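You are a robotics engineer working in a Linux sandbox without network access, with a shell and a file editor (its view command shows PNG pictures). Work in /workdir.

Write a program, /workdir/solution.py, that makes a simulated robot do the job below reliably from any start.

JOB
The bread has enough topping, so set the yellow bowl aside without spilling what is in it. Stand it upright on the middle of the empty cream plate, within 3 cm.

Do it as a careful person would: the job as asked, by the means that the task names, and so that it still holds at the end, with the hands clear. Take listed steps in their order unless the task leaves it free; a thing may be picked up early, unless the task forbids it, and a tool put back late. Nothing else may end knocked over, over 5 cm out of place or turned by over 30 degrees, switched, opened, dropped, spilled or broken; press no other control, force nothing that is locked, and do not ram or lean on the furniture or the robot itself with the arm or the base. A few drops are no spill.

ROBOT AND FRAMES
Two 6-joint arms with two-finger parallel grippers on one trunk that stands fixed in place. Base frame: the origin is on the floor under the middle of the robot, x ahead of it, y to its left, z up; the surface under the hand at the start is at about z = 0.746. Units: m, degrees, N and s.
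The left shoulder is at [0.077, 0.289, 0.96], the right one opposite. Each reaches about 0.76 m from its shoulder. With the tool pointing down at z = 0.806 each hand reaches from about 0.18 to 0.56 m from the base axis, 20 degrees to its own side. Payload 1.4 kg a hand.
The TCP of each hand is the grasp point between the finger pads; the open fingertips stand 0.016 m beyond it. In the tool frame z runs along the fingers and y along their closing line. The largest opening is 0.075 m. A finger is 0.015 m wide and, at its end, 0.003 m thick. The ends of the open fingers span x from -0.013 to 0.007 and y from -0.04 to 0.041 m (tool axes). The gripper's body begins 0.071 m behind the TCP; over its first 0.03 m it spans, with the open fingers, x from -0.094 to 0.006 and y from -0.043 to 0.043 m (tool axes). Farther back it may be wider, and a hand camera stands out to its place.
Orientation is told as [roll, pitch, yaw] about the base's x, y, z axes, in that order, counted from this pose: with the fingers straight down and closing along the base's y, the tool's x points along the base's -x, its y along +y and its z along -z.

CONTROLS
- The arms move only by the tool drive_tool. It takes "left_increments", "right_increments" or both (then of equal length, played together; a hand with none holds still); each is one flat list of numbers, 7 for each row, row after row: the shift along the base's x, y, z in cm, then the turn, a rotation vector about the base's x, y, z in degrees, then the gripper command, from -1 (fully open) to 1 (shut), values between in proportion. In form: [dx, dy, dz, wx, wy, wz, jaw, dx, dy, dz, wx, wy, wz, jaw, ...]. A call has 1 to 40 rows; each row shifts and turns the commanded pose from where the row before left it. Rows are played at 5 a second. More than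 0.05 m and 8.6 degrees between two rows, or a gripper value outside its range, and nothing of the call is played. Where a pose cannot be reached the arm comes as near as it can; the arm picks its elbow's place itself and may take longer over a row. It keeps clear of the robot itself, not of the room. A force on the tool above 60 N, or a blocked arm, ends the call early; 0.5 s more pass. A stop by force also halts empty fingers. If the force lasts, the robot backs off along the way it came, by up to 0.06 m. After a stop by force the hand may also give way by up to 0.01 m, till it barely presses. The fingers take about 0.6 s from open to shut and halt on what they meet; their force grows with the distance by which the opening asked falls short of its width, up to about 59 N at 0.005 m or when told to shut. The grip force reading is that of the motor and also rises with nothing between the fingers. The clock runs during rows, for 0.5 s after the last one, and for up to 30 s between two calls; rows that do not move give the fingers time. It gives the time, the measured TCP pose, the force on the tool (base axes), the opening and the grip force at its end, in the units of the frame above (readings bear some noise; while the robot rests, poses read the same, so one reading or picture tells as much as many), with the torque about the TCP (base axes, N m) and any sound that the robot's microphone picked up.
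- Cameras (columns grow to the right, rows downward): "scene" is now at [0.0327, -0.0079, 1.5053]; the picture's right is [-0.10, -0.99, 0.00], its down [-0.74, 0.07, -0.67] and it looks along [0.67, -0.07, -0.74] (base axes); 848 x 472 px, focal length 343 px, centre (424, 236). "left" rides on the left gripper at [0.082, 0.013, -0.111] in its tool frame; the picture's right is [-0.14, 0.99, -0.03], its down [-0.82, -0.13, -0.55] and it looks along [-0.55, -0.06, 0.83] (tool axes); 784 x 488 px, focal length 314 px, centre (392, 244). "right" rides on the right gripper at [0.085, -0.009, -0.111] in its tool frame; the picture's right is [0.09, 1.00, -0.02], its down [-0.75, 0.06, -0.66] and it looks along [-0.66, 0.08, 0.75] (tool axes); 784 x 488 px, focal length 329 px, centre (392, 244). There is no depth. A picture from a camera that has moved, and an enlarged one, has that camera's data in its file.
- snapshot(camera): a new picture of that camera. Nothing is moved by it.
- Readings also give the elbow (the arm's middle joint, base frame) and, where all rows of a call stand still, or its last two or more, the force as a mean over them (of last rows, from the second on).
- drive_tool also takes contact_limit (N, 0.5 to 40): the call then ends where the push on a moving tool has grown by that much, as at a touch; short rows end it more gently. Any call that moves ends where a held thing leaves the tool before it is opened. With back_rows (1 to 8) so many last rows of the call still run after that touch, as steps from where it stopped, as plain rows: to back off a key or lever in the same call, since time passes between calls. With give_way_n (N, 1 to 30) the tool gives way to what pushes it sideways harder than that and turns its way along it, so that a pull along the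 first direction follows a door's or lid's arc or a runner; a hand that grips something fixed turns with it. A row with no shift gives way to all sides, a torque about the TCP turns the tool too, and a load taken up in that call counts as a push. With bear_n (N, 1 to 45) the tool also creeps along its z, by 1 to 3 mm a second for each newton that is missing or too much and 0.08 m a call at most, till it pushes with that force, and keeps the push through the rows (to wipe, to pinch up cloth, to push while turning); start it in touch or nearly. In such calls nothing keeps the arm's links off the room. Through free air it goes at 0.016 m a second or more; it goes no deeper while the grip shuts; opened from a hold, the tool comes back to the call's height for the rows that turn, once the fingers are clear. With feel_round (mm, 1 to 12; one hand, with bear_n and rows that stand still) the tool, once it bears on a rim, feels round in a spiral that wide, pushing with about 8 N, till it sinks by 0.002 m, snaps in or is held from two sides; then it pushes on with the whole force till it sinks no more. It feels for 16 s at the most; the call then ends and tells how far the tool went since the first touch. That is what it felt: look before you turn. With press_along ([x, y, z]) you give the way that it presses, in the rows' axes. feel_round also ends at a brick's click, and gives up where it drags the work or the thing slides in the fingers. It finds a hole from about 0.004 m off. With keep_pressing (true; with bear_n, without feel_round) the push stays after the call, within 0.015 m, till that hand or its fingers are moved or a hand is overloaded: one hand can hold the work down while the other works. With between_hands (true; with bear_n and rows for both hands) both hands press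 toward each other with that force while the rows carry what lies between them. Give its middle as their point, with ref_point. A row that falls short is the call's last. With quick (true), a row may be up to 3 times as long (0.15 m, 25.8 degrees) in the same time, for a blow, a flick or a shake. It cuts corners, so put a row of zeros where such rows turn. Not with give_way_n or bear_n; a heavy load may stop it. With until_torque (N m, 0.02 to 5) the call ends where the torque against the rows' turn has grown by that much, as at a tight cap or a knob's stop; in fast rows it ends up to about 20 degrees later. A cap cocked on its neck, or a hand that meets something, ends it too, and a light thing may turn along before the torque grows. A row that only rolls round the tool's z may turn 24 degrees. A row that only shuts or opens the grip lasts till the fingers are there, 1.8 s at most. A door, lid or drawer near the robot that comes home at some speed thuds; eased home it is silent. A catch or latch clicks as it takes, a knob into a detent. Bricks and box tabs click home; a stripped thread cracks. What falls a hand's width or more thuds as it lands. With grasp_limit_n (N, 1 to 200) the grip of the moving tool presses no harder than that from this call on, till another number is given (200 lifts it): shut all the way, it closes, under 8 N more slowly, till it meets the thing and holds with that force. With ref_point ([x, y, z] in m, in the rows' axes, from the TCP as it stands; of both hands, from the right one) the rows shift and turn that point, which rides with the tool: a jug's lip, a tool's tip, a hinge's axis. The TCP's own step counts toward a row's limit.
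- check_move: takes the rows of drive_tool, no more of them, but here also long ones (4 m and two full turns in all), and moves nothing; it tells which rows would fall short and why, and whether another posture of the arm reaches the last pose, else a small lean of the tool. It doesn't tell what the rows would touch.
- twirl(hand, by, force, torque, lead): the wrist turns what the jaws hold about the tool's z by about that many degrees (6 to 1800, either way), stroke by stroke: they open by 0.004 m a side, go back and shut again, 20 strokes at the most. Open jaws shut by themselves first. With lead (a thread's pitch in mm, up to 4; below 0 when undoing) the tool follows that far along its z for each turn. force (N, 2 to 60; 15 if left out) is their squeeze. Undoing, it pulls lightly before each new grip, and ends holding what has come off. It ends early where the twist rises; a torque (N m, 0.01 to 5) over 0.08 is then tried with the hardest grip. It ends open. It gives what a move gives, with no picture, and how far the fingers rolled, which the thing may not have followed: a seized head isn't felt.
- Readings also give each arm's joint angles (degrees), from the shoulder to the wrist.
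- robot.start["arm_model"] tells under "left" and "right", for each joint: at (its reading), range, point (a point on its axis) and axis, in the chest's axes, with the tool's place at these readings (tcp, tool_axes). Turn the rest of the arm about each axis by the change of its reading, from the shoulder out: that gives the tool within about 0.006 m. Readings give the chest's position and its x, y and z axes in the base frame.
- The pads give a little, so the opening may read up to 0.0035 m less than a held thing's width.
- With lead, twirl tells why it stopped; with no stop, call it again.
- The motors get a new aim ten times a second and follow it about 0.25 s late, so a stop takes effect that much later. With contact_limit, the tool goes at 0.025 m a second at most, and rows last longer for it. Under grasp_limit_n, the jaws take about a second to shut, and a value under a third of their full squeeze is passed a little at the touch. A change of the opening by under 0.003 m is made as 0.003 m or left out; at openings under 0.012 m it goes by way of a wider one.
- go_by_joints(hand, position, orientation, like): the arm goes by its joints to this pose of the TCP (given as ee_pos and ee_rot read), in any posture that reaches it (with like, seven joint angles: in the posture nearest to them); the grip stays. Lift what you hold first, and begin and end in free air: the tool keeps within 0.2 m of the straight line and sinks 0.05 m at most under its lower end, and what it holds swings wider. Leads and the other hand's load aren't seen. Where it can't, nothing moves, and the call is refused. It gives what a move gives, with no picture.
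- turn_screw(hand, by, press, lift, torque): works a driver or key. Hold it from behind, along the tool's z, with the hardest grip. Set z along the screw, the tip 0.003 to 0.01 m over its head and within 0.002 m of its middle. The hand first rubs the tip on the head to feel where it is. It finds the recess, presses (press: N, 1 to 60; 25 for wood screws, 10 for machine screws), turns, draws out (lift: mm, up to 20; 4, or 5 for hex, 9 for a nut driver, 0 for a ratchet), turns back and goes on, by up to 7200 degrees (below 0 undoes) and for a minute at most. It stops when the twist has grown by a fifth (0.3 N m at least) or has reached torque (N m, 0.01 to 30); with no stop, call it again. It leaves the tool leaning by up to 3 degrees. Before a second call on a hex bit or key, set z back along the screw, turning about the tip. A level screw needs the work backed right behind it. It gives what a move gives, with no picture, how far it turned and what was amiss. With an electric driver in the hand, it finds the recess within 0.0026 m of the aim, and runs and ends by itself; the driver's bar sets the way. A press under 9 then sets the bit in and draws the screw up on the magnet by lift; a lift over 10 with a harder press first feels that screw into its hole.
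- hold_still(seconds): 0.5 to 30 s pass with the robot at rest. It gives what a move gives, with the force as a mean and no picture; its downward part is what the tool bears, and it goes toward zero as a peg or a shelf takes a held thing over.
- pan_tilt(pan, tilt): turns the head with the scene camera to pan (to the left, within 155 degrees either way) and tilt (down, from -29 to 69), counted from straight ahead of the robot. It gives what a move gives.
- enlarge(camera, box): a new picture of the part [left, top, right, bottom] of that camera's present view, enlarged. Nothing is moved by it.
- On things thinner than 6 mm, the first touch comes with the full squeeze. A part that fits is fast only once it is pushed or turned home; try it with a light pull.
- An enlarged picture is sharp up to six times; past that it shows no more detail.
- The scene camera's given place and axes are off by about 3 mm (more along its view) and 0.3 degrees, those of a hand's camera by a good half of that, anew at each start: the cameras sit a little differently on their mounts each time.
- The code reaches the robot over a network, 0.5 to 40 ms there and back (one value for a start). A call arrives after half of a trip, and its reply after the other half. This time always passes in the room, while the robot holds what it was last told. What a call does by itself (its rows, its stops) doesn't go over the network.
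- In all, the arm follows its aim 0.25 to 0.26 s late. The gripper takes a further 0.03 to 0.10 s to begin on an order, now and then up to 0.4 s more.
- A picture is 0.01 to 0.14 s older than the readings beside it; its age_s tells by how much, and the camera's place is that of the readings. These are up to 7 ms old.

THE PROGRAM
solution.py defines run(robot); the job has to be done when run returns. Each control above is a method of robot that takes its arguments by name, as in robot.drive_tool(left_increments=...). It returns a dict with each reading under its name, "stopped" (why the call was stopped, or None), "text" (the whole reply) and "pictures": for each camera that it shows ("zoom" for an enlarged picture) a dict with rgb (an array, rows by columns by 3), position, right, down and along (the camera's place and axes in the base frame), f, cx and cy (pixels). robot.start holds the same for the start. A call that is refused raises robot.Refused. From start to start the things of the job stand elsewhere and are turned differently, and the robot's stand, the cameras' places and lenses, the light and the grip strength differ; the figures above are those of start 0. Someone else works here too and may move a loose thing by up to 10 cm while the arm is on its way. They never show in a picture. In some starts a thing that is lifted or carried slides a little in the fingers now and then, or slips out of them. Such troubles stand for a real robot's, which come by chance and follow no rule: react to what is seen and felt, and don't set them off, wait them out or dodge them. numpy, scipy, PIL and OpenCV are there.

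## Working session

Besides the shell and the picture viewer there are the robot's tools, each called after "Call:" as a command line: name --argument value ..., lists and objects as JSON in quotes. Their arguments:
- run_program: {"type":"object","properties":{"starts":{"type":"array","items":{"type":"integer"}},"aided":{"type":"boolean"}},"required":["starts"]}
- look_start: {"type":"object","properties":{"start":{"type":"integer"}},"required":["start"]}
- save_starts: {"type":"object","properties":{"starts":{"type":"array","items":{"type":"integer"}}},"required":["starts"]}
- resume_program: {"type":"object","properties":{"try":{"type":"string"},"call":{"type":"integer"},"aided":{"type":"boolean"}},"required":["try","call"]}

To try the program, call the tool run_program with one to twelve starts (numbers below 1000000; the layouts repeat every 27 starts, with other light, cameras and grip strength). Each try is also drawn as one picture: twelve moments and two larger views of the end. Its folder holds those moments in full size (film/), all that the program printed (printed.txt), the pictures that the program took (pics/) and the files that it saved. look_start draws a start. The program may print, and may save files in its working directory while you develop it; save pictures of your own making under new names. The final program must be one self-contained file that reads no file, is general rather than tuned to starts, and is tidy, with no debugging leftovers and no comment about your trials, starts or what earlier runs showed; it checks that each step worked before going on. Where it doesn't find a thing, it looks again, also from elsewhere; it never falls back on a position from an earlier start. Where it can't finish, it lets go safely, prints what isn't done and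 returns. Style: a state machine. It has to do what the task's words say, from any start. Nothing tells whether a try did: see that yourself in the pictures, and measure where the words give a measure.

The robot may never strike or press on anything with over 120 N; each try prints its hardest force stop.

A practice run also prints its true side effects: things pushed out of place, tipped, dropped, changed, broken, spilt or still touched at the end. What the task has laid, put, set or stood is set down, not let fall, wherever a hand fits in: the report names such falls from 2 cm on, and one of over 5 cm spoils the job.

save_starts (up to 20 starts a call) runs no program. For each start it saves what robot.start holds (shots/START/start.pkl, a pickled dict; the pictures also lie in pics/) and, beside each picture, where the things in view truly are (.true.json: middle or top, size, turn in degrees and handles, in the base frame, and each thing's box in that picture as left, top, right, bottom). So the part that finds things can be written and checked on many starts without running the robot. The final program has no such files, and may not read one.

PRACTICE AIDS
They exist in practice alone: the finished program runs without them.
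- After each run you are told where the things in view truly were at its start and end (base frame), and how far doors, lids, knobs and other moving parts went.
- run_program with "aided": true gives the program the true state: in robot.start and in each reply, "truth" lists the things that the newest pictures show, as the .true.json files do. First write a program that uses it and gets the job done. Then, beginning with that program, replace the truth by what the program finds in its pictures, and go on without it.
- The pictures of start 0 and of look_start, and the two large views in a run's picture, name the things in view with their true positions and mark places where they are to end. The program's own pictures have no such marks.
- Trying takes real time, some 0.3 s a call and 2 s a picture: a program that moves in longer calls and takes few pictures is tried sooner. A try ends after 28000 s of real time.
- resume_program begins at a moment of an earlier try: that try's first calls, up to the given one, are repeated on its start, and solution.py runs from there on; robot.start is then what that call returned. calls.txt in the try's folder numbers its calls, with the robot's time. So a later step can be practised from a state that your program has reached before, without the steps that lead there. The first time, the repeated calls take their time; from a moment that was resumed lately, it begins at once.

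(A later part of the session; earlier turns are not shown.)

View /tmp/m.png

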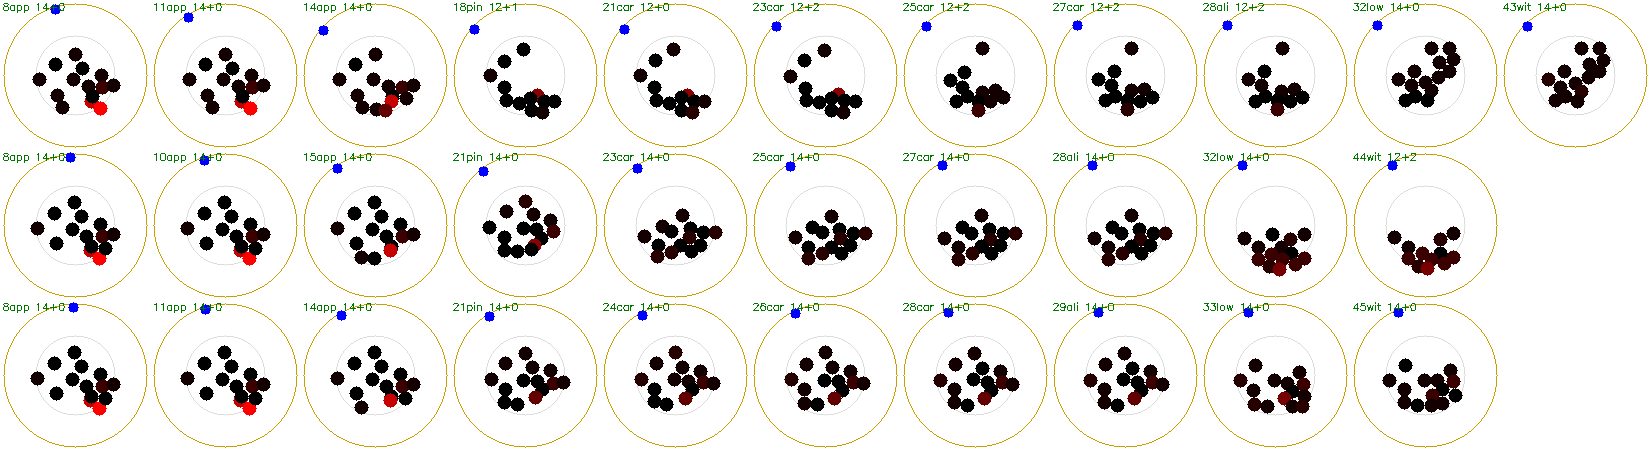

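```bash
cd /workdir && ls dev && wc -l dev/p*.py && cat dev/p1_vision.py
```

```text
base.py
brief.py
build.sh
calib.py
chipplot.py
creep.py
crops.py
cyc.py
dbgfit.py
ed.py
evalalign.py
evalbowl.py
evalcal.py
evalchips.py
evalfit.py
evalplan.py
exp_cycles.py
final.py
final_old.py
hook_force.py
hook_grips.py
hook_paths.py
hook_tilt.py
kin.py
layouts.py
mk_cycles.sh
mk_slide.sh
mont.py
p1_old.py.txt
p1_vision.py
p2_arm.py
p3_job.py
p3_old.py.txt
p4_dev.py
prof.py
prof2.py
rec.py
recount.py
sumforce.py
sumgrip.py
t_prof.py
t_vis.py
zooms.py
  334 dev/p1_vision.py
  195 dev/p2_arm.py
  441 dev/p3_job.py
   65 dev/p4_dev.py
   26 dev/prof.py
   34 dev/prof2.py
 1095 total
"""Stand the yellow bowl upright on the middle of the empty cream plate.

The head camera finds both dishes. One hand pinches the bowl's wall at the rim, guided by its
own camera, carries it low and level, and lowers it until it rests. Where no single hand reaches
both places, the bowl is set down half way and the other hand takes over.
Lengths are in metres; angles are in degrees unless they are joint vectors.
"""
from contextlib import suppress
from dataclasses import dataclass, replace
from itertools import product

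import cv2
import numpy as np
from scipy.optimize import least_squares
from scipy.spatial.transform import Rotation

UP = np.array([0.0, 0.0, 1.0])

# The dishes as stacks of rings: (depth under the rim, radius).
BOWL_RINGS = np.array([(0.002, 0.059), (0.012, 0.0563), (0.020, 0.0548), (0.027, 0.0523),
                       (0.034, 0.0481), (0.040, 0.0428), (0.044, 0.035)])
PLATE_RINGS = np.array([(0.001, 0.075), (0.004, 0.074)])
BOWL_RADIUS, BOWL_HEIGHT, BOWL_FOOT = 0.060, 0.050, 0.033
PLATE_RADIUS, PLATE_HEIGHT, PLATE_FLOOR = 0.075, 0.019, 0.010
WALL_RADIUS, WALL_SLOPE = 0.054, 11.5  # where the bowl is pinched; the slope is from the vertical
CHIP_WIDTH = 0.012
NOMINAL_TABLE = 0.75  # only seeds the search; the height is measured


def unit(v):
    return v / np.maximum(np.linalg.norm(v, axis=-1, keepdims=True), 1e-12)


def flat(v):
    return np.array([v[0], v[1], 0.0])


def apart(a, b):
    """Horizontal distance."""
    return float(np.hypot(a[0] - b[0], a[1] - b[1]))


def turn(rotation_vector):
    return Rotation.from_rotvec(rotation_vector, degrees=True).as_matrix()


def turn_between(start, end):
    return Rotation.from_matrix(end @ start.T).as_rotvec(degrees=True)


def swing_onto(a, b):
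    """The shortest turn that takes unit vector a to b, as a rotation vector."""
    cross = np.cross(a, b)
    sine = np.linalg.norm(cross)
    return cross / max(sine, 1e-9) * np.degrees(np.arctan2(sine, a @ b))


def capped(v, limit):
    return v * min(1.0, limit / max(np.linalg.norm(v), 1e-9))


# ---------------------------------------------------------------- seeing

@dataclass
class Dish:
    rim: np.ndarray       # middle of the rim
    axis: np.ndarray      # from the foot to the rim
    showing: float = 0.0  # share of the outline that nothing hides
    seen: float = 0.0     # share of the outline that edges confirm

    @property
    def tilt(self):
        return float(np.linalg.norm(swing_onto(self.axis, UP)))


class View:
    """A picture with its camera."""

    def __init__(self, picture, camera=None):
        self.camera = camera
        self.origin = np.array(picture["position"], float)
        self.axes = np.array([picture["right"], picture["down"], picture["along"]], float)
        self.focal = picture["f"]
        self.centre = np.array([picture["cx"], picture["cy"]]) - 0.5
        self.rgb = cv2.GaussianBlur(np.asarray(picture["rgb"], np.float32), (0, 0), 0.8)
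        self.size = np.array(self.rgb.shape[1::-1])
        warm = self.rgb[..., :2].mean(axis=2)
        self.yellowness = (warm - self.rgb[..., 2]) / (warm + 12)
        self.log_rgb = np.log(self.rgb + 12)
        self.yellow = np.minimum(self.yellowness, 0.33)  # alike on the glossy rim and inside the bowl
        self.shade = -np.log(self.rgb.mean(axis=2) + 30)
        self.cream = self.log_rgb[..., 0] - 0.6 * self.log_rgb[..., 2]
        self.white = np.percentile(self.rgb[::4, ::4].mean(axis=2), 85)
        self.free = np.zeros(self.yellowness.shape, np.uint8)
        self.free[2:-2, 2:-2] = 1

    def project(self, points):
        local = (points - self.origin) @ self.axes.T
        return self.centre + self.focal * local[..., :2] / np.maximum(local[..., 2:], 0.01)

    def ray(self, pixel):
        return unit(np.append((pixel - self.centre) / self.focal, 1.0) @ self.axes)

    def on_level(self, pixel, z):
        ray = self.ray(pixel)
        return self.origin + ray * (z - self.origin[2]) / min(ray[2], -0.05)

    def scale(self, point):
        """Pixels per metre at a point."""
        return self.focal / max((point - self.origin) @ self.axes[2], 0.03)

    def hide(self, pixels, margin):
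        """Disregard the convex patch round these pixels from now on."""
        hull = cv2.convexHull(np.clip(pixels, -5000, 5000).round().astype(np.int32))
        cv2.fillConvexPoly(self.free, hull, 0)
        cv2.polylines(self.free, [hull], True, 0, 2 * margin)

    def shows(self, pixels):
        index = np.clip(pixels, 0, self.size - 1).round().astype(int)
        return self.free[index[..., 1], index[..., 0]] > 0

    @staticmethod
    def sample(layer, pixels):
        pixels = np.clip(pixels, -10, 10000).astype(np.float32)
        return cv2.remap(layer, pixels[..., 0], pixels[..., 1], cv2.INTER_LINEAR,
                         borderMode=cv2.BORDER_REPLICATE)


ANGLES = np.radians(np.arange(0, 360, 3))
RING = np.column_stack([np.cos(ANGLES), np.sin(ANGLES), np.zeros(len(ANGLES))])
LEAST_RIM = 0.35  # share of the plate's rim that has to be seen


def along_loop(points):
    return np.roll(points, -1, axis=0) - np.roll(points, 1, axis=0)


@dataclass
class Contour:
    """A line that a dish shows in a picture: the outline of a stack of thick rings."""
    rings: np.ndarray  # rows of (depth under the rim, radius)
    swell: float       # half their thickness; below 0 for the inner side
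    layer: str         # the View's layer that falls across the line, going outward
    least_fall: float

    def points(self, view, dish):
        """Points of the dish that lie evenly along the line in the picture."""
        upright = (self.rings[:, 1:, None] * RING - self.rings[:, :1, None] * UP).reshape(-1, 3)
        points = dish.rim + upright @ turn(swing_onto(UP, dish.axis)).T
        pixels = view.project(points).astype(np.float32)
        hull = cv2.convexHull(pixels, returnPoints=False).ravel()
        hull = np.append(hull, hull[0])
        lengths = np.append(0, np.cumsum(np.linalg.norm(np.diff(pixels[hull], axis=0), axis=1)))
        evenly = np.linspace(0, lengths[-1], 90, endpoint=False)
        points = np.column_stack([np.interp(evenly, lengths, column) for column in points[hull].T])
        return points + self.swell * unit(np.cross(along_loop(points), points - view.origin))

    def pixels(self, view, dish):
        return view.project(self.points(view, dish))

    def mask(self, view, dish):
        corners = np.clip(self.pixels(view, dish), -5000, 5000).round().astype(np.int32)
        return cv2.fillConvexPoly(np.zeros_like(view.free), corners, 1) > 0

    def edges(self, view, dish, half):
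        """The strongest edges within so many pixels of the line, as matches for Fit.solve."""
        points = self.points(view, dish)
        pixels = view.project(points)
        normals = outward(pixels)
        lines = pixels[:, None] + np.arange(-half, half, 0.5)[:, None] * normals[:, None]
        inner, outer = lines - 1.5 * normals[:, None], lines + 1.5 * normals[:, None]
        layer = getattr(view, self.layer)
        fall = (view.sample(layer, inner) - view.sample(layer, outer)) * view.shows(inner) * view.shows(outer)
        edges = lines[np.arange(len(lines)), fall.argmax(axis=1)]
        valid = fall.max(axis=1) > self.least_fall
        if self.swell < 0:  # the inner side is sharp only on the near half
            valid &= (points - dish.rim) @ (view.origin - dish.rim) > 0
        return np.hstack([points, normals, edges])[valid]


def outward(pixels):
    return unit(along_loop(pixels)[:, ::-1] * [1, -1])


BOWL_OUTLINE = Contour(BOWL_RINGS, 0.0017, "yellow", 0.07)
BOWL_MOUTH = Contour(BOWL_RINGS[:1], -0.002, "shade", 0.10)
PLATE_OUTLINE = Contour(PLATE_RINGS, 0.0, "cream", 0.035)


@dataclass
class Fit:
    """Fits a dish to a picture. What is known beforehand steadies its height and tilt."""
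    view: View
    prior: Dish
    height_doubt: float
    tilt_doubt: float

    def solve(self, dish, matches, tolerance):
        """Move the dish so that its points meet their edges. Returns it, and which of them do."""
        points, normals, edges = np.hsplit(matches, [3, 5])

        def build(x):
            return Dish(dish.rim + x[:3] / 1000, turn(flat(x[3:])) @ dish.axis)

        def misses(x):
            moved = build(x).rim + (points - dish.rim) @ turn(flat(x[3:])).T
            return ((self.view.project(moved) - edges) * normals).sum(axis=1) / tolerance

        def residuals(x):
            trial, miss = build(x), misses(x)
            known = [*swing_onto(trial.axis, self.prior.axis) / self.tilt_doubt,
                     (trial.rim[2] - self.prior.rim[2]) / self.height_doubt]
            return np.append(np.sign(miss) * np.sqrt(np.log1p(miss ** 2)), known)

        best = least_squares(residuals, np.zeros(5), method="lm", max_nfev=90, ftol=1e-3).x
        return build(best), np.abs(misses(best)) < 1.5

    def trace(self, dish, contours):
        """Fit to the edges near the contours, ever more narrowly. The first is the outline."""
        view = self.view
        for reach in (0.008, 0.005, 0.003):
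            half = max(reach * view.scale(dish.rim), 2.5)
            matches = [contour.edges(view, dish, half) for contour in contours]
            if len(matches[0]) < 10:
                return Dish(dish.rim, dish.axis)
            dish, met = self.solve(dish, np.vstack(matches), max(0.8, 0.2 * half))
        showing = view.shows(contours[0].pixels(view, dish))
        return Dish(dish.rim, dish.axis, showing.mean(), met[:len(matches[0])].sum() / len(showing))

    def wrap(self, dish, patch):
        """Fit the bowl's outline round a patch of pixels."""
        hull = cv2.convexHull(patch).reshape(-1, 2)
        for share in (0.3, 0.15, 0.05):
            points = BOWL_OUTLINE.points(self.view, dish)
            normals = outward(self.view.project(points))
            edges = hull[(hull @ normals.T).argmax(axis=0)] + normals
            matches = np.hstack([points, normals, edges])[self.view.shows(edges)]
            if len(matches) >= 10:
                dish = self.solve(dish, matches, share * BOWL_RADIUS * self.view.scale(dish.rim))[0]
        return dish


def largest_patches(mask):
    """Pixels of the largest patches, and of the two largest together, as a finger may part them."""
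    _, labels, stats, _ = cv2.connectedComponentsWithStats(mask.astype(np.uint8))
    order = 1 + np.argsort(-stats[1:, cv2.CC_STAT_AREA])[:4]
    patches = [np.argwhere(labels == label)[:, ::-1].astype(np.int32) for label in order]
    return patches + [np.vstack(patches[:2])] if len(patches) > 1 else patches


def find_bowl(view, expected, within, height_doubt=0.03, tilt_doubt=15.0):
    """The yellow thing that best fits the bowl's shape within some distance of where expected."""
    yellow = view.yellowness > 0.45
    rough = Fit(view, expected, height_doubt, tilt_doubt / 3)
    fine = replace(rough, tilt_doubt=tilt_doubt)
    guesses = [expected]
    for patch in largest_patches(yellow):
        rim = view.on_level(patch.mean(axis=0), expected.rim[2] - 0.015) + 0.015 * UP
        large = len(patch) > max(0.5 * (BOWL_RADIUS * view.scale(rim)) ** 2, 60)
        if large and apart(rim, expected.rim) < within + BOWL_RADIUS:
            guesses.append(rough.wrap(Dish(rim, expected.axis), patch))
    bowls = [fine.trace(guess, (BOWL_OUTLINE, BOWL_MOUTH)) for guess in guesses]
    bowls = [bowl for bowl in bowls if bowl.seen > 0.4 and apart(bowl.rim, expected.rim) < within
             and yellow[BOWL_OUTLINE.mask(view, bowl)].mean() > 0.3]
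    return max(bowls, key=lambda bowl: bowl.seen, default=None)


def find_heap(view, bowl):
    """The way from the bowl's middle to where its contents lie thickest."""
    dark = (view.rgb[..., 0] < 0.3 * view.white) & (view.yellowness < 0.5)
    dark &= BOWL_MOUTH.mask(view, bowl)
    density = cv2.GaussianBlur(dark.astype(np.float32), (0, 0), 0.007 * view.scale(bowl.rim))
    thickest = np.array(cv2.minMaxLoc(density)[3])
    return flat(view.on_level(thickest, bowl.rim[2] - 0.6 * BOWL_HEIGHT) - bowl.rim) * dark.any()


def level_grid(middle, half, step):
    ticks = np.arange(-half, half + step / 2, step)
    x, y = np.meshgrid(ticks, ticks, indexing="ij")
    return middle + np.stack([x, y, np.zeros_like(x)], axis=-1)


def ring_candidates(view, middle, within, count, step=0.002):
    """Middles of plate-sized rings of edges on the level of `middle`, the likeliest first."""
    grid = level_grid(middle, within + PLATE_RADIUS + 0.01, step)
    pixels = view.project(grid)
    top = cv2.GaussianBlur(view.sample(view.cream, pixels), (0, 0), 0.7)
    usable = cv2.erode(view.shows(pixels).astype(np.uint8), np.ones((3, 3), np.uint8))
    slopes = np.gradient(top)
    weight = usable / np.maximum(np.hypot(*slopes), 0.03)
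    spokes = level_grid(np.zeros(3), PLATE_RADIUS + 0.009, step)
    length = np.linalg.norm(spokes, axis=2) + 1e-9
    band = np.exp(-0.5 * ((length - PLATE_RADIUS) / 0.002) ** 2)
    inward = -spokes * (band / band.sum() / length)[..., None]
    score = sum(cv2.filter2D((slope * weight).astype(np.float32), -1, inward[..., k])
                for k, slope in enumerate(slopes))
    score[np.linalg.norm(grid - middle, axis=2) > within] = 0
    peaks = (score == cv2.dilate(score, np.ones((9, 9), np.uint8))) & (score > 0.04)
    return grid[peaks][np.argsort(-score[peaks])[:count]]


def bare_share(view, plate):
    """Share of the plate's visible floor that is pale and no bluer than the table round it."""
    def colours(radii):
        pixels = view.project(plate.rim + PLATE_RADIUS * radii[:, None, None] * RING)
        free = view.shows(pixels)
        return view.sample(view.rgb, pixels).mean(axis=-1)[free], view.sample(view.yellowness, pixels)[free]

    light, warmth = colours(np.sqrt(np.linspace(0.02, 0.75, 12)))
    table_light, table_warmth = colours(np.linspace(1.3, 1.9, 5))
    if min(len(light), len(table_light)) < 50:
        return 0.0
    return float(np.mean((light > 0.5 * np.percentile(table_light, 70))
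                         & (warmth > np.median(table_warmth) - 0.03)))


def plate_rims(view, expected, within, height_doubt, tilt_doubt):
    """Plate-sized rims near where expected, the best confirmed first."""
    fit = Fit(view, expected, height_doubt, tilt_doubt)
    middles = ring_candidates(view, expected.rim, within, 6)
    plates = [fit.trace(Dish(middle, UP), (PLATE_OUTLINE,)) for middle in middles]
    return sorted((plate for plate in plates if plate.seen > LEAST_RIM), key=lambda plate: -plate.seen)


def find_chips(view, middle, within, step=0.0015):
    """Small dark spots on a pale ground on the level of `middle`."""
    grid = level_grid(middle, within, step)
    pixels = view.project(grid)
    light = view.sample(view.rgb, pixels).mean(axis=2) * view.shows(pixels)
    ground = cv2.medianBlur(light.astype(np.uint8), 33)
    dark = (light < 0.52 * ground) | (ground < 0.3 * view.white)
    _, _, stats, centres = cv2.connectedComponentsWithStats(dark.astype(np.uint8))
    sizes = stats[:, cv2.CC_STAT_AREA] * (step / CHIP_WIDTH) ** 2
    return [grid[0, 0] + step * flat(centre[::-1]) for centre in centres[(0.15 < sizes) & (sizes < 5)]]
```

```bash
cd /workdir && cat dev/p3_job.py
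```

```text
# ---------------------------------------------------------------- the job

PINCH_DEPTH = 0.018   # of the TCP under the rim: deep, yet clear of the chips on the bowl's floor
LEAST_DEPTH = 0.008   # a hold that has slid to less than this is taken anew
STRADDLE = 0.031      # opening with which the fingers pass the wall
WALL_GAPS = (0.002, 0.010)  # openings read while the wall alone is between the pads
CARRY_HEIGHT = 0.035  # of the bowl's underside over the table: just clear of the plate's rim
CLEAR_HEIGHT = 0.125  # of the TCP over the table, where the fingers pass above the bowl
SAG = 0.006           # by which a loaded hand stays under its command
LEG = 0.14            # longest stretch carried without a look at the bowl
CENTRED, ALLOWED = 0.021, 0.030  # offset from the plate's middle: aimed at, and at the most
UPRIGHT = 5           # largest measured tilt of a bowl that stands on its whole foot
MAX_PICKS, MAX_STOPS, MAX_STEPS = 10, 8, 220


@dataclass
class Grip:
    """A way to pinch the wall on the half of the bowl that faces the arm."""
    side: int      # 1: to the right of the point nearest the arm, -1: to the left of it
    around: float  # how far round the rim from that point
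    swing: float   # lean of the hand back along the wall, which adds reach

    def pose(self, hand, bowl):
        tilt = turn(swing_onto(UP, bowl.axis))
        frame = tilt @ turn((hand.linkage.bearing(bowl.rim) + 180 + self.side * self.around) * UP)
        astride = -np.array([[0, self.side, 0], [self.side, 0, 0], [0, 0, 1.0]])
        rotation = frame @ turn([0, WALL_SLOPE, 0]) @ astride @ turn([0, -self.swing, 0])
        return bowl.rim + frame @ [WALL_RADIUS, 0, -PINCH_DEPTH], rotation


@dataclass
class Move:
    """A way to take the bowl to a place. The cost tells how awkward it is."""
    cost: float
    hand: Hand = None
    pick: Grip = None
    put: Grip = None  # the same hold, with the bowl turned
    place: np.ndarray = None

    def __lt__(self, other):
        return self.cost < other.cost


def foot_of(bowl):
    """The middle of the bowl's foot, at the height of its lowest point."""
    return bowl.rim - BOWL_HEIGHT * bowl.axis - BOWL_FOOT * np.sin(np.radians(bowl.tilt)) * UP


def standing_on(place):
    return Dish(place + BOWL_HEIGHT * UP, UP)


def lean_needed(hand, grip, bowl):
    position, rotation = grip.pose(hand, bowl)
    reach = hand.lean_to_reach(position, rotation, position, (0.0, 0.05))
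    return reach[2] if reach else np.inf


class Job:
    """A state machine: each state is a method that returns the next one, or None at the end."""

    def __init__(self, robot):
        self.robot = robot
        self.hands = [Hand(robot, side) for side in ("left", "right")]
        self.hand = self.hands[0]
        self.head = None
        self.table = NOMINAL_TABLE
        self.bowl = self.heap = self.plate = self.clearance = self.move = self.grip = None
        self.at_first = {}    # the clearance as each camera first saw it
        self.held = None      # the bowl in tool axes, while it is in the fingers
        self.origin = None    # where its foot stood
        self.place = None     # where its foot is to stand
        self.to_plate = False
        self.route = []
        self.picks = self.stops = self.spilled = 0
        self.trouble = "it took too many steps"

    def run(self):
        state = self.survey
        for _ in range(MAX_STEPS):
            try:
                state = state()
            except (Interrupted, self.robot.Refused) as reason:
                print(f"A move ended early: {reason}")
                state = self.recover
            if state is None:
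                return
        self.give_up()

    def over_table(self, point, height):
        return flat(point) + (self.table + height) * UP

    def park_hands(self):
        """Take both hands aside, the working one first."""
        for hand in sorted(self.hands, key=lambda hand: hand is not self.hand):
            self.hand = hand
            hand.park()

    # -- looking

    def lookouts(self):
        """Pictures of the table: by the head in several directions, then by each hand."""
        for head in ((0, 54), (0, 46), (18, 58), (-18, 58)):
            if self.head != head:
                self.robot.pan_tilt(pan=head[0], tilt=head[1])
                self.head = head
            yield View(self.robot.snapshot(camera="scene")["pictures"]["scene"], "scene")
        for hand in self.hands:
            self.park_hands()
            self.hand = hand
            hand.glide(LOOKOUT[hand.side], FINGERS_DOWN, FAST)
            yield hand.look()

    def close_up(self, view, point):
        half = min(0.13 * view.scale(point) / view.size[1], 0.5) * view.size
        middle = np.clip(view.project(point), half, view.size - half)
        box = [int(value) for value in (*(middle - half), *(middle + half))]
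        return View(self.robot.enlarge(camera=view.camera, box=box)["pictures"]["zoom"])

    def seek_bowl(self, view):
        rough = find_bowl(view, Dish(self.over_table(SHARED, BOWL_HEIGHT), UP), 0.6, 0.003, 3.0)
        close = rough and self.close_up(view, rough.rim)
        bowl = rough and find_bowl(close, rough, 0.08, 0.05)
        if bowl:
            self.bowl, self.heap = bowl, find_heap(close, bowl)
        return bowl

    def seek_plate(self, view):
        view.hide(BOWL_OUTLINE.pixels(view, self.bowl), 1)
        rims = plate_rims(view, Dish(self.over_table(SHARED, PLATE_HEIGHT), UP), 0.55, 0.003, 1.0)
        guesses = [(rim, 0.04) for rim in rims if rim.seen > 0.5 * rim.showing and bare_share(view, rim) > 0.85]
        under_bowl = (Dish(self.over_table(self.bowl.rim, PLATE_HEIGHT), UP), 0.14)
        for guess, within in guesses + [under_bowl]:
            close = self.close_up(view, guess.rim)
            close.hide(BOWL_OUTLINE.pixels(close, self.bowl), 4)
            for plate in plate_rims(close, guess, within, 0.01, 1.0):
                if plate.seen > 0.7 * plate.showing:
                    self.plate = plate
                    return plate
        return None

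    def look_at_held(self):
        """Measure how the bowl sits in the fingers. Returns the picture, or None if it is lost."""
        hand = self.hand
        if hand.gap < WALL_GAPS[0]:
            return None
        expected = Dish(hand.position + hand.rotation @ self.held.rim, hand.rotation @ self.held.axis)
        view = hand.look()
        self.bowl = find_bowl(view, expected, 0.08) or expected
        self.note_hold()
        view.hide(BOWL_OUTLINE.pixels(view, self.bowl), 5)
        return view if self.hold_depth() > -FINGERTIP else None

    def note_hold(self):
        hand = self.hand
        self.held = Dish((self.bowl.rim - hand.position) @ hand.rotation, self.bowl.axis @ hand.rotation)

    def hold_depth(self):
        return self.held.rim @ self.held.axis

    def count_spilled(self, view):
        """How many chip-like spots lie where the table was bare at first."""
        before = self.at_first.setdefault(view.camera, self.clearance)
        return sum(before.at(spot) > 0.02 for spot in find_chips(view, self.over_table(SHARED, 0.0), 0.35))

    # -- planning

    def room_at(self, point):
        return min(self.clearance.at(point), apart(point, self.plate.rim) - PLATE_RADIUS)

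    def best_move(self, bowl, heap, place):
        """The least awkward way to take a bowl to a place, with the fingers far from its heap."""
        best = Move(np.inf)
        for hand, side, swing in product(self.hands, (1, -1), (15, 22, 28)):
            put = Grip(side, swing, swing)  # with the bowl turned like this the arm reaches farthest
            least = 0.7 * lean_needed(hand, put, standing_on(place))
            least += ((swing - 15) / 8) ** 2 + 3 * apart(bowl.rim, hand.linkage.base)
            for around in range(0, 121, 15):
                pick = replace(put, around=around)
                position = pick.pose(hand, bowl)[0]
                from_heap = np.linalg.norm(swing_onto(unit(flat(position - bowl.rim)), unit(heap)))
                cost = least + 0.01 * abs(around - swing) + 8 * (self.room_at(position) < 0.025)
                cost += heap.any() * (max(170 - from_heap, 0) / 32) ** 2
                if cost < best.cost:
                    cost += 2 * lean_needed(hand, pick, bowl)
                if cost < best.cost:
                    best = Move(cost, hand, pick, put, place)
        return best

    def best_relay(self, goal):
        """The first of two moves that take the bowl to the goal, with the cost of both."""
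        first = self.best_move(self.bowl, self.heap, self.handover_place())
        if not first.hand:
            return first
        waiting = standing_on(first.place)
        heap_in_tool = self.heap @ first.pick.pose(first.hand, self.bowl)[1]

        def relay(put):
            second = self.best_move(waiting, put.pose(first.hand, waiting)[1] @ heap_in_tool, goal)
            extra = 2 + 0.01 * abs(put.around - first.pick.around) + lean_needed(first.hand, put, waiting)
            return replace(first, put=put, cost=first.cost + second.cost + extra)

        return min(relay(replace(first.put, around=around)) for around in (0, 30, 60, 90))

    def handover_place(self):
        """A free place on the table that both hands reach."""
        def merit(place):
            stretch = max(apart(place, hand.linkage.base) for hand in self.hands)
            return 10 * min(self.room_at(place), 0.11) - 3 * max(stretch, 0.54) - 0.5 * apart(place, self.bowl.rim)

        return max(level_grid(self.over_table(SHARED, 0.0), 0.09, 0.015).reshape(-1, 3), key=merit)

    def head_for(self, place, to_plate):
        """Lay the route from where the bowl is: straight up, then across."""
        self.place, self.to_plate = place, to_plate
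        start = foot_of(self.bowl)
        self.route = [start] + self.clearance.route(start, place)
        return self.carry

    def carrying_pose(self, foot):
        """The tool's pose that holds the bowl as level as reach allows, its foot at a point."""
        rotation = self.grip.pose(self.hand, standing_on(foot))[1]
        rotation = turn(capped(swing_onto(rotation @ self.held.axis, UP), 25)) @ rotation
        position = foot - foot_of(Dish(rotation @ self.held.rim, rotation @ self.held.axis))
        reach = self.hand.lean_to_reach(position, rotation, foot)
        return reach and (reach[0] + BOWL_FOOT * np.sin(np.radians(reach[2])) * UP, reach[1])

    # -- states

    def survey(self):
        """Clear the view and find both dishes."""
        self.park_hands()
        missing = "the yellow bowl"
        for view in self.lookouts():
            if self.seek_bowl(view):
                missing = "the cream plate"
                if self.seek_plate(view):
                    break
        else:
            return self.fail(missing + " was not found")
        self.park_hands()
        if self.picks == 0:
            self.table = (self.bowl.rim[2] - BOWL_HEIGHT + self.plate.rim[2] - PLATE_HEIGHT) / 2
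        self.clearance = Clearance(view, self.over_table(SHARED, 0.0), (self.bowl, self.plate))
        self.spilled = self.count_spilled(view)
        return self.judge

    def judge(self):
        """End if the bowl stands upright on the plate's middle."""
        offset = apart(self.bowl.rim, self.plate.rim)
        print(f"The bowl stands {100 * offset:.1f} cm from the plate's middle.")
        if self.bowl.tilt > UPRIGHT:
            return self.plan
        self.bowl.axis = UP
        if offset > (CENTRED if self.picks < MAX_PICKS // 2 else ALLOWED):
            return self.plan
        if self.spilled:
            print(f"Not fully done: the bowl is in place, but {self.spilled} chip(s) seem to be spilled.")
        else:
            print("Done: the bowl stands upright on the middle of the plate, and no spill is seen.")
        return None

    def plan(self):
        """Choose the hand, its grip and where it takes the bowl."""
        self.picks += 1
        if self.picks > MAX_PICKS:
            return self.fail("repeated attempts did not bring it there")
        goal = self.over_table(self.plate.rim, PLATE_FLOOR)
        self.move = min(self.best_move(self.bowl, self.heap, goal), self.best_relay(goal))
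        if not np.isfinite(self.move.cost):
            return self.fail("it or the plate is out of reach")
        self.hand, self.grip = self.move.hand, self.move.pick
        self.place, self.to_plate = self.move.place, self.move.place is goal
        return self.approach

    def approach(self):
        """Bring the fingers down astride the wall in stages, looking at the bowl after each."""
        hand = self.hand
        hand.opening = STRADDLE
        for back, speed, tolerance in ((0.088, FAST, 0.02), (0.051, SLOW, 0.004), (0.0, SLOW, 0.004)):
            position, rotation = self.grip.pose(hand, self.bowl)
            reach = hand.lean_to_reach(position, rotation, position, (0.0, 0.05))
            if not reach:
                return self.withdraw
            goal = position - back * reach[1][:, 2]
            hand.glide(goal, reach[1], speed)
            hand.trim(goal, tolerance)
            seen = find_bowl(hand.look(), self.bowl, 0.008 + 1.4 * tolerance)
            if not seen:
                print("The bowl is not where it was.")
                return self.withdraw
            # The bowl's axis is known, so any lean that the hand sees in it is the hand's own.
            correction = turn(capped(swing_onto(seen.axis, self.bowl.axis), 8 if back else 1))
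            hand.skew = hand.read_rotation.T @ correction @ hand.rotation
            self.bowl.rim = hand.position + correction @ (seen.rim - hand.position)
        hand.trim(self.grip.pose(hand, self.bowl)[0], 0.003)
        if apart(self.bowl.rim, self.plate.rim) > PLATE_RADIUS + BOWL_RADIUS:
            self.table = self.bowl.rim[2] - BOWL_HEIGHT
        return self.pinch

    def pinch(self):
        """Shut gently on the wall and check that it alone is between the pads."""
        for opening, rows in ((0.021, 1), (0.013, 1), (0.0, 4)):
            self.hand.set_opening(opening, rows)
        self.note_hold()
        if not self.look_at_held() or self.hand.gap > WALL_GAPS[1]:
            print("The fingers did not get a clean hold of the wall.")
            return self.release
        self.origin = foot_of(self.bowl)
        return self.head_for(self.place, self.to_plate)

    def carry(self):
        """Lift the bowl or take it one stretch farther, then check how it sits."""
        hand, here = self.hand, foot_of(self.bowl)
        if self.hold_depth() < LEAST_DEPTH and self.room_at(here) > BOWL_RADIUS:
            print("The bowl has slid in the fingers; it is set down for a new hold.")
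            self.place = here
            return self.lower
        way = flat(self.route[0] - here)
        legs = np.ceil(np.linalg.norm(way) / LEG + 1e-6)
        across = np.linalg.norm(way) > 0.04
        if across:
            self.grip = self.move.put
        pose = self.carrying_pose(self.over_table(here + way / legs, CARRY_HEIGHT))
        if not pose:
            return self.redirect
        hand.glide(pose[0] + SAG * UP, pose[1], CARRYING if across else SLOW)
        hand.trim(flat(hand.position) + pose[0][2] * UP, 0.007)
        if not self.look_at_held():
            return self.recover
        if legs == 1:
            self.route.pop(0)
        if self.route:
            return self.carry
        return self.align if self.to_plate else self.lower

    def align(self):
        """Check with two cameras that the plate lies under the bowl; follow it if it was moved."""
        from_hand = self.look_at_held()
        if not from_hand:
            return self.recover
        from_head = self.close_up(next(self.lookouts()), self.place)
        from_head.hide(BOWL_OUTLINE.pixels(from_head, self.bowl), 10)
        rims = (plate_rims(from_head, self.plate, 0.12, 0.004, 1.0)
                + plate_rims(from_hand, self.plate, 0.12, 0.01, 1.5))
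        if rims:
            place = self.over_table(max(rims, key=lambda plate: plate.seen).rim, PLATE_FLOOR)
            if apart(place, self.place) < 0.015:
                self.place = (self.place + place) / 2
                return self.lower
            print("The plate has been moved.")
            if lean_needed(self.hand, self.move.put, standing_on(place)) < 5:
                return self.head_for(place, True)
        return self.redirect

    def redirect(self):
        """Take the bowl back to where it stood, to look at the table afresh."""
        if apart(self.place, self.origin) < 0.001:
            return self.lower
        return self.head_for(self.origin, False)

    def lower(self):
        """Bring the bowl to just above its place and centre it there."""
        hand = self.hand
        on_plate = apart(self.place, self.plate.rim) < PLATE_RADIUS
        pose = self.carrying_pose(self.over_table(self.place, on_plate * PLATE_FLOOR + 0.012))
        if pose:
            hand.glide(*pose)
            if not self.look_at_held():
                return self.recover
            hand.glide(hand.aim + capped(flat(self.place - foot_of(self.bowl)), 0.01) - 0.003 * UP, rest=0)
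        return self.touch_down

    def touch_down(self):
        """Go down in small steps until the hand no longer follows: the bowl then rests."""
        hand = self.hand
        foot = foot_of(Dish(hand.rotation @ self.held.rim, hand.rotation @ self.held.axis))
        heights = [hand.position[2]]
        while hand.aim[2] + foot[2] > self.table - 0.03:
            hand.glide(hand.aim - 0.003 * UP, rest=0)
            heights.append(hand.position[2])
            lag = heights[-1] - hand.aim[2]
            if lag > 0.018 or (lag > 0.010 and len(heights) > 2 and heights[-3] - heights[-1] < 0.002):
                break
        hand.glide(flat(hand.aim) + (hand.position[2] - 0.003) * UP, rest=0)
        return self.release

    def release(self):
        """Open slowly, so that the bowl settles between the fingers."""
        hand = self.hand
        self.bowl, self.held = Dish(hand.position + hand.rotation @ self.held.rim, UP), None
        for opening in (0.013, 0.023):
            hand.set_opening(opening, 2)
        return self.withdraw

    def withdraw(self):
        """Back off along the fingers, with the wall kept midway between them."""
        hand = self.hand
        rise = self.table + CLEAR_HEIGHT - hand.position[2]
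        if rise > 0.035:
            start, out = hand.position, -hand.rotation[:, 2]
            bowl = find_bowl(hand.look(), self.bowl, 0.05)
            if bowl:
                spoke = flat(start - bowl.rim)
                start = start + capped(WALL_RADIUS * unit(spoke) - spoke, 0.008)
            hand.glide(start + 0.008 * out + SAG * UP, rest=0)
            hand.glide(start + 0.038 * out + SAG * UP, rest=0)
        if rise > 0:
            hand.glide(self.over_table(hand.aim, CLEAR_HEIGHT), speed=CARRYING, rest=0)
        return self.survey

    def recover(self):
        """After a stop or a slip, go on from what the fingers and the camera tell."""
        self.stops += 1
        if self.stops > MAX_STOPS:
            return self.fail("the moves were interrupted again and again")
        self.hand.set_opening(self.hand.opening)
        if self.held and self.look_at_held():
            return self.head_for(self.place, self.to_plate)
        if self.held:
            print("The bowl has slipped out of the fingers.")
            self.held = None
        return self.withdraw

    def fail(self, trouble):
        self.trouble = trouble
        return self.give_up

    def give_up(self):
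        """Set down what is held, clear the hand and tell what is left undone."""
        letting_go = [self.touch_down, self.release] if self.held else []
        for step in letting_go + [self.withdraw, self.hand.park]:
            with suppress(Interrupted, self.robot.Refused):
                step()
        print(f"Not done: the bowl is not confirmed on the middle of the plate; {self.trouble}.")


def run(robot):
    Job(robot).run()
```

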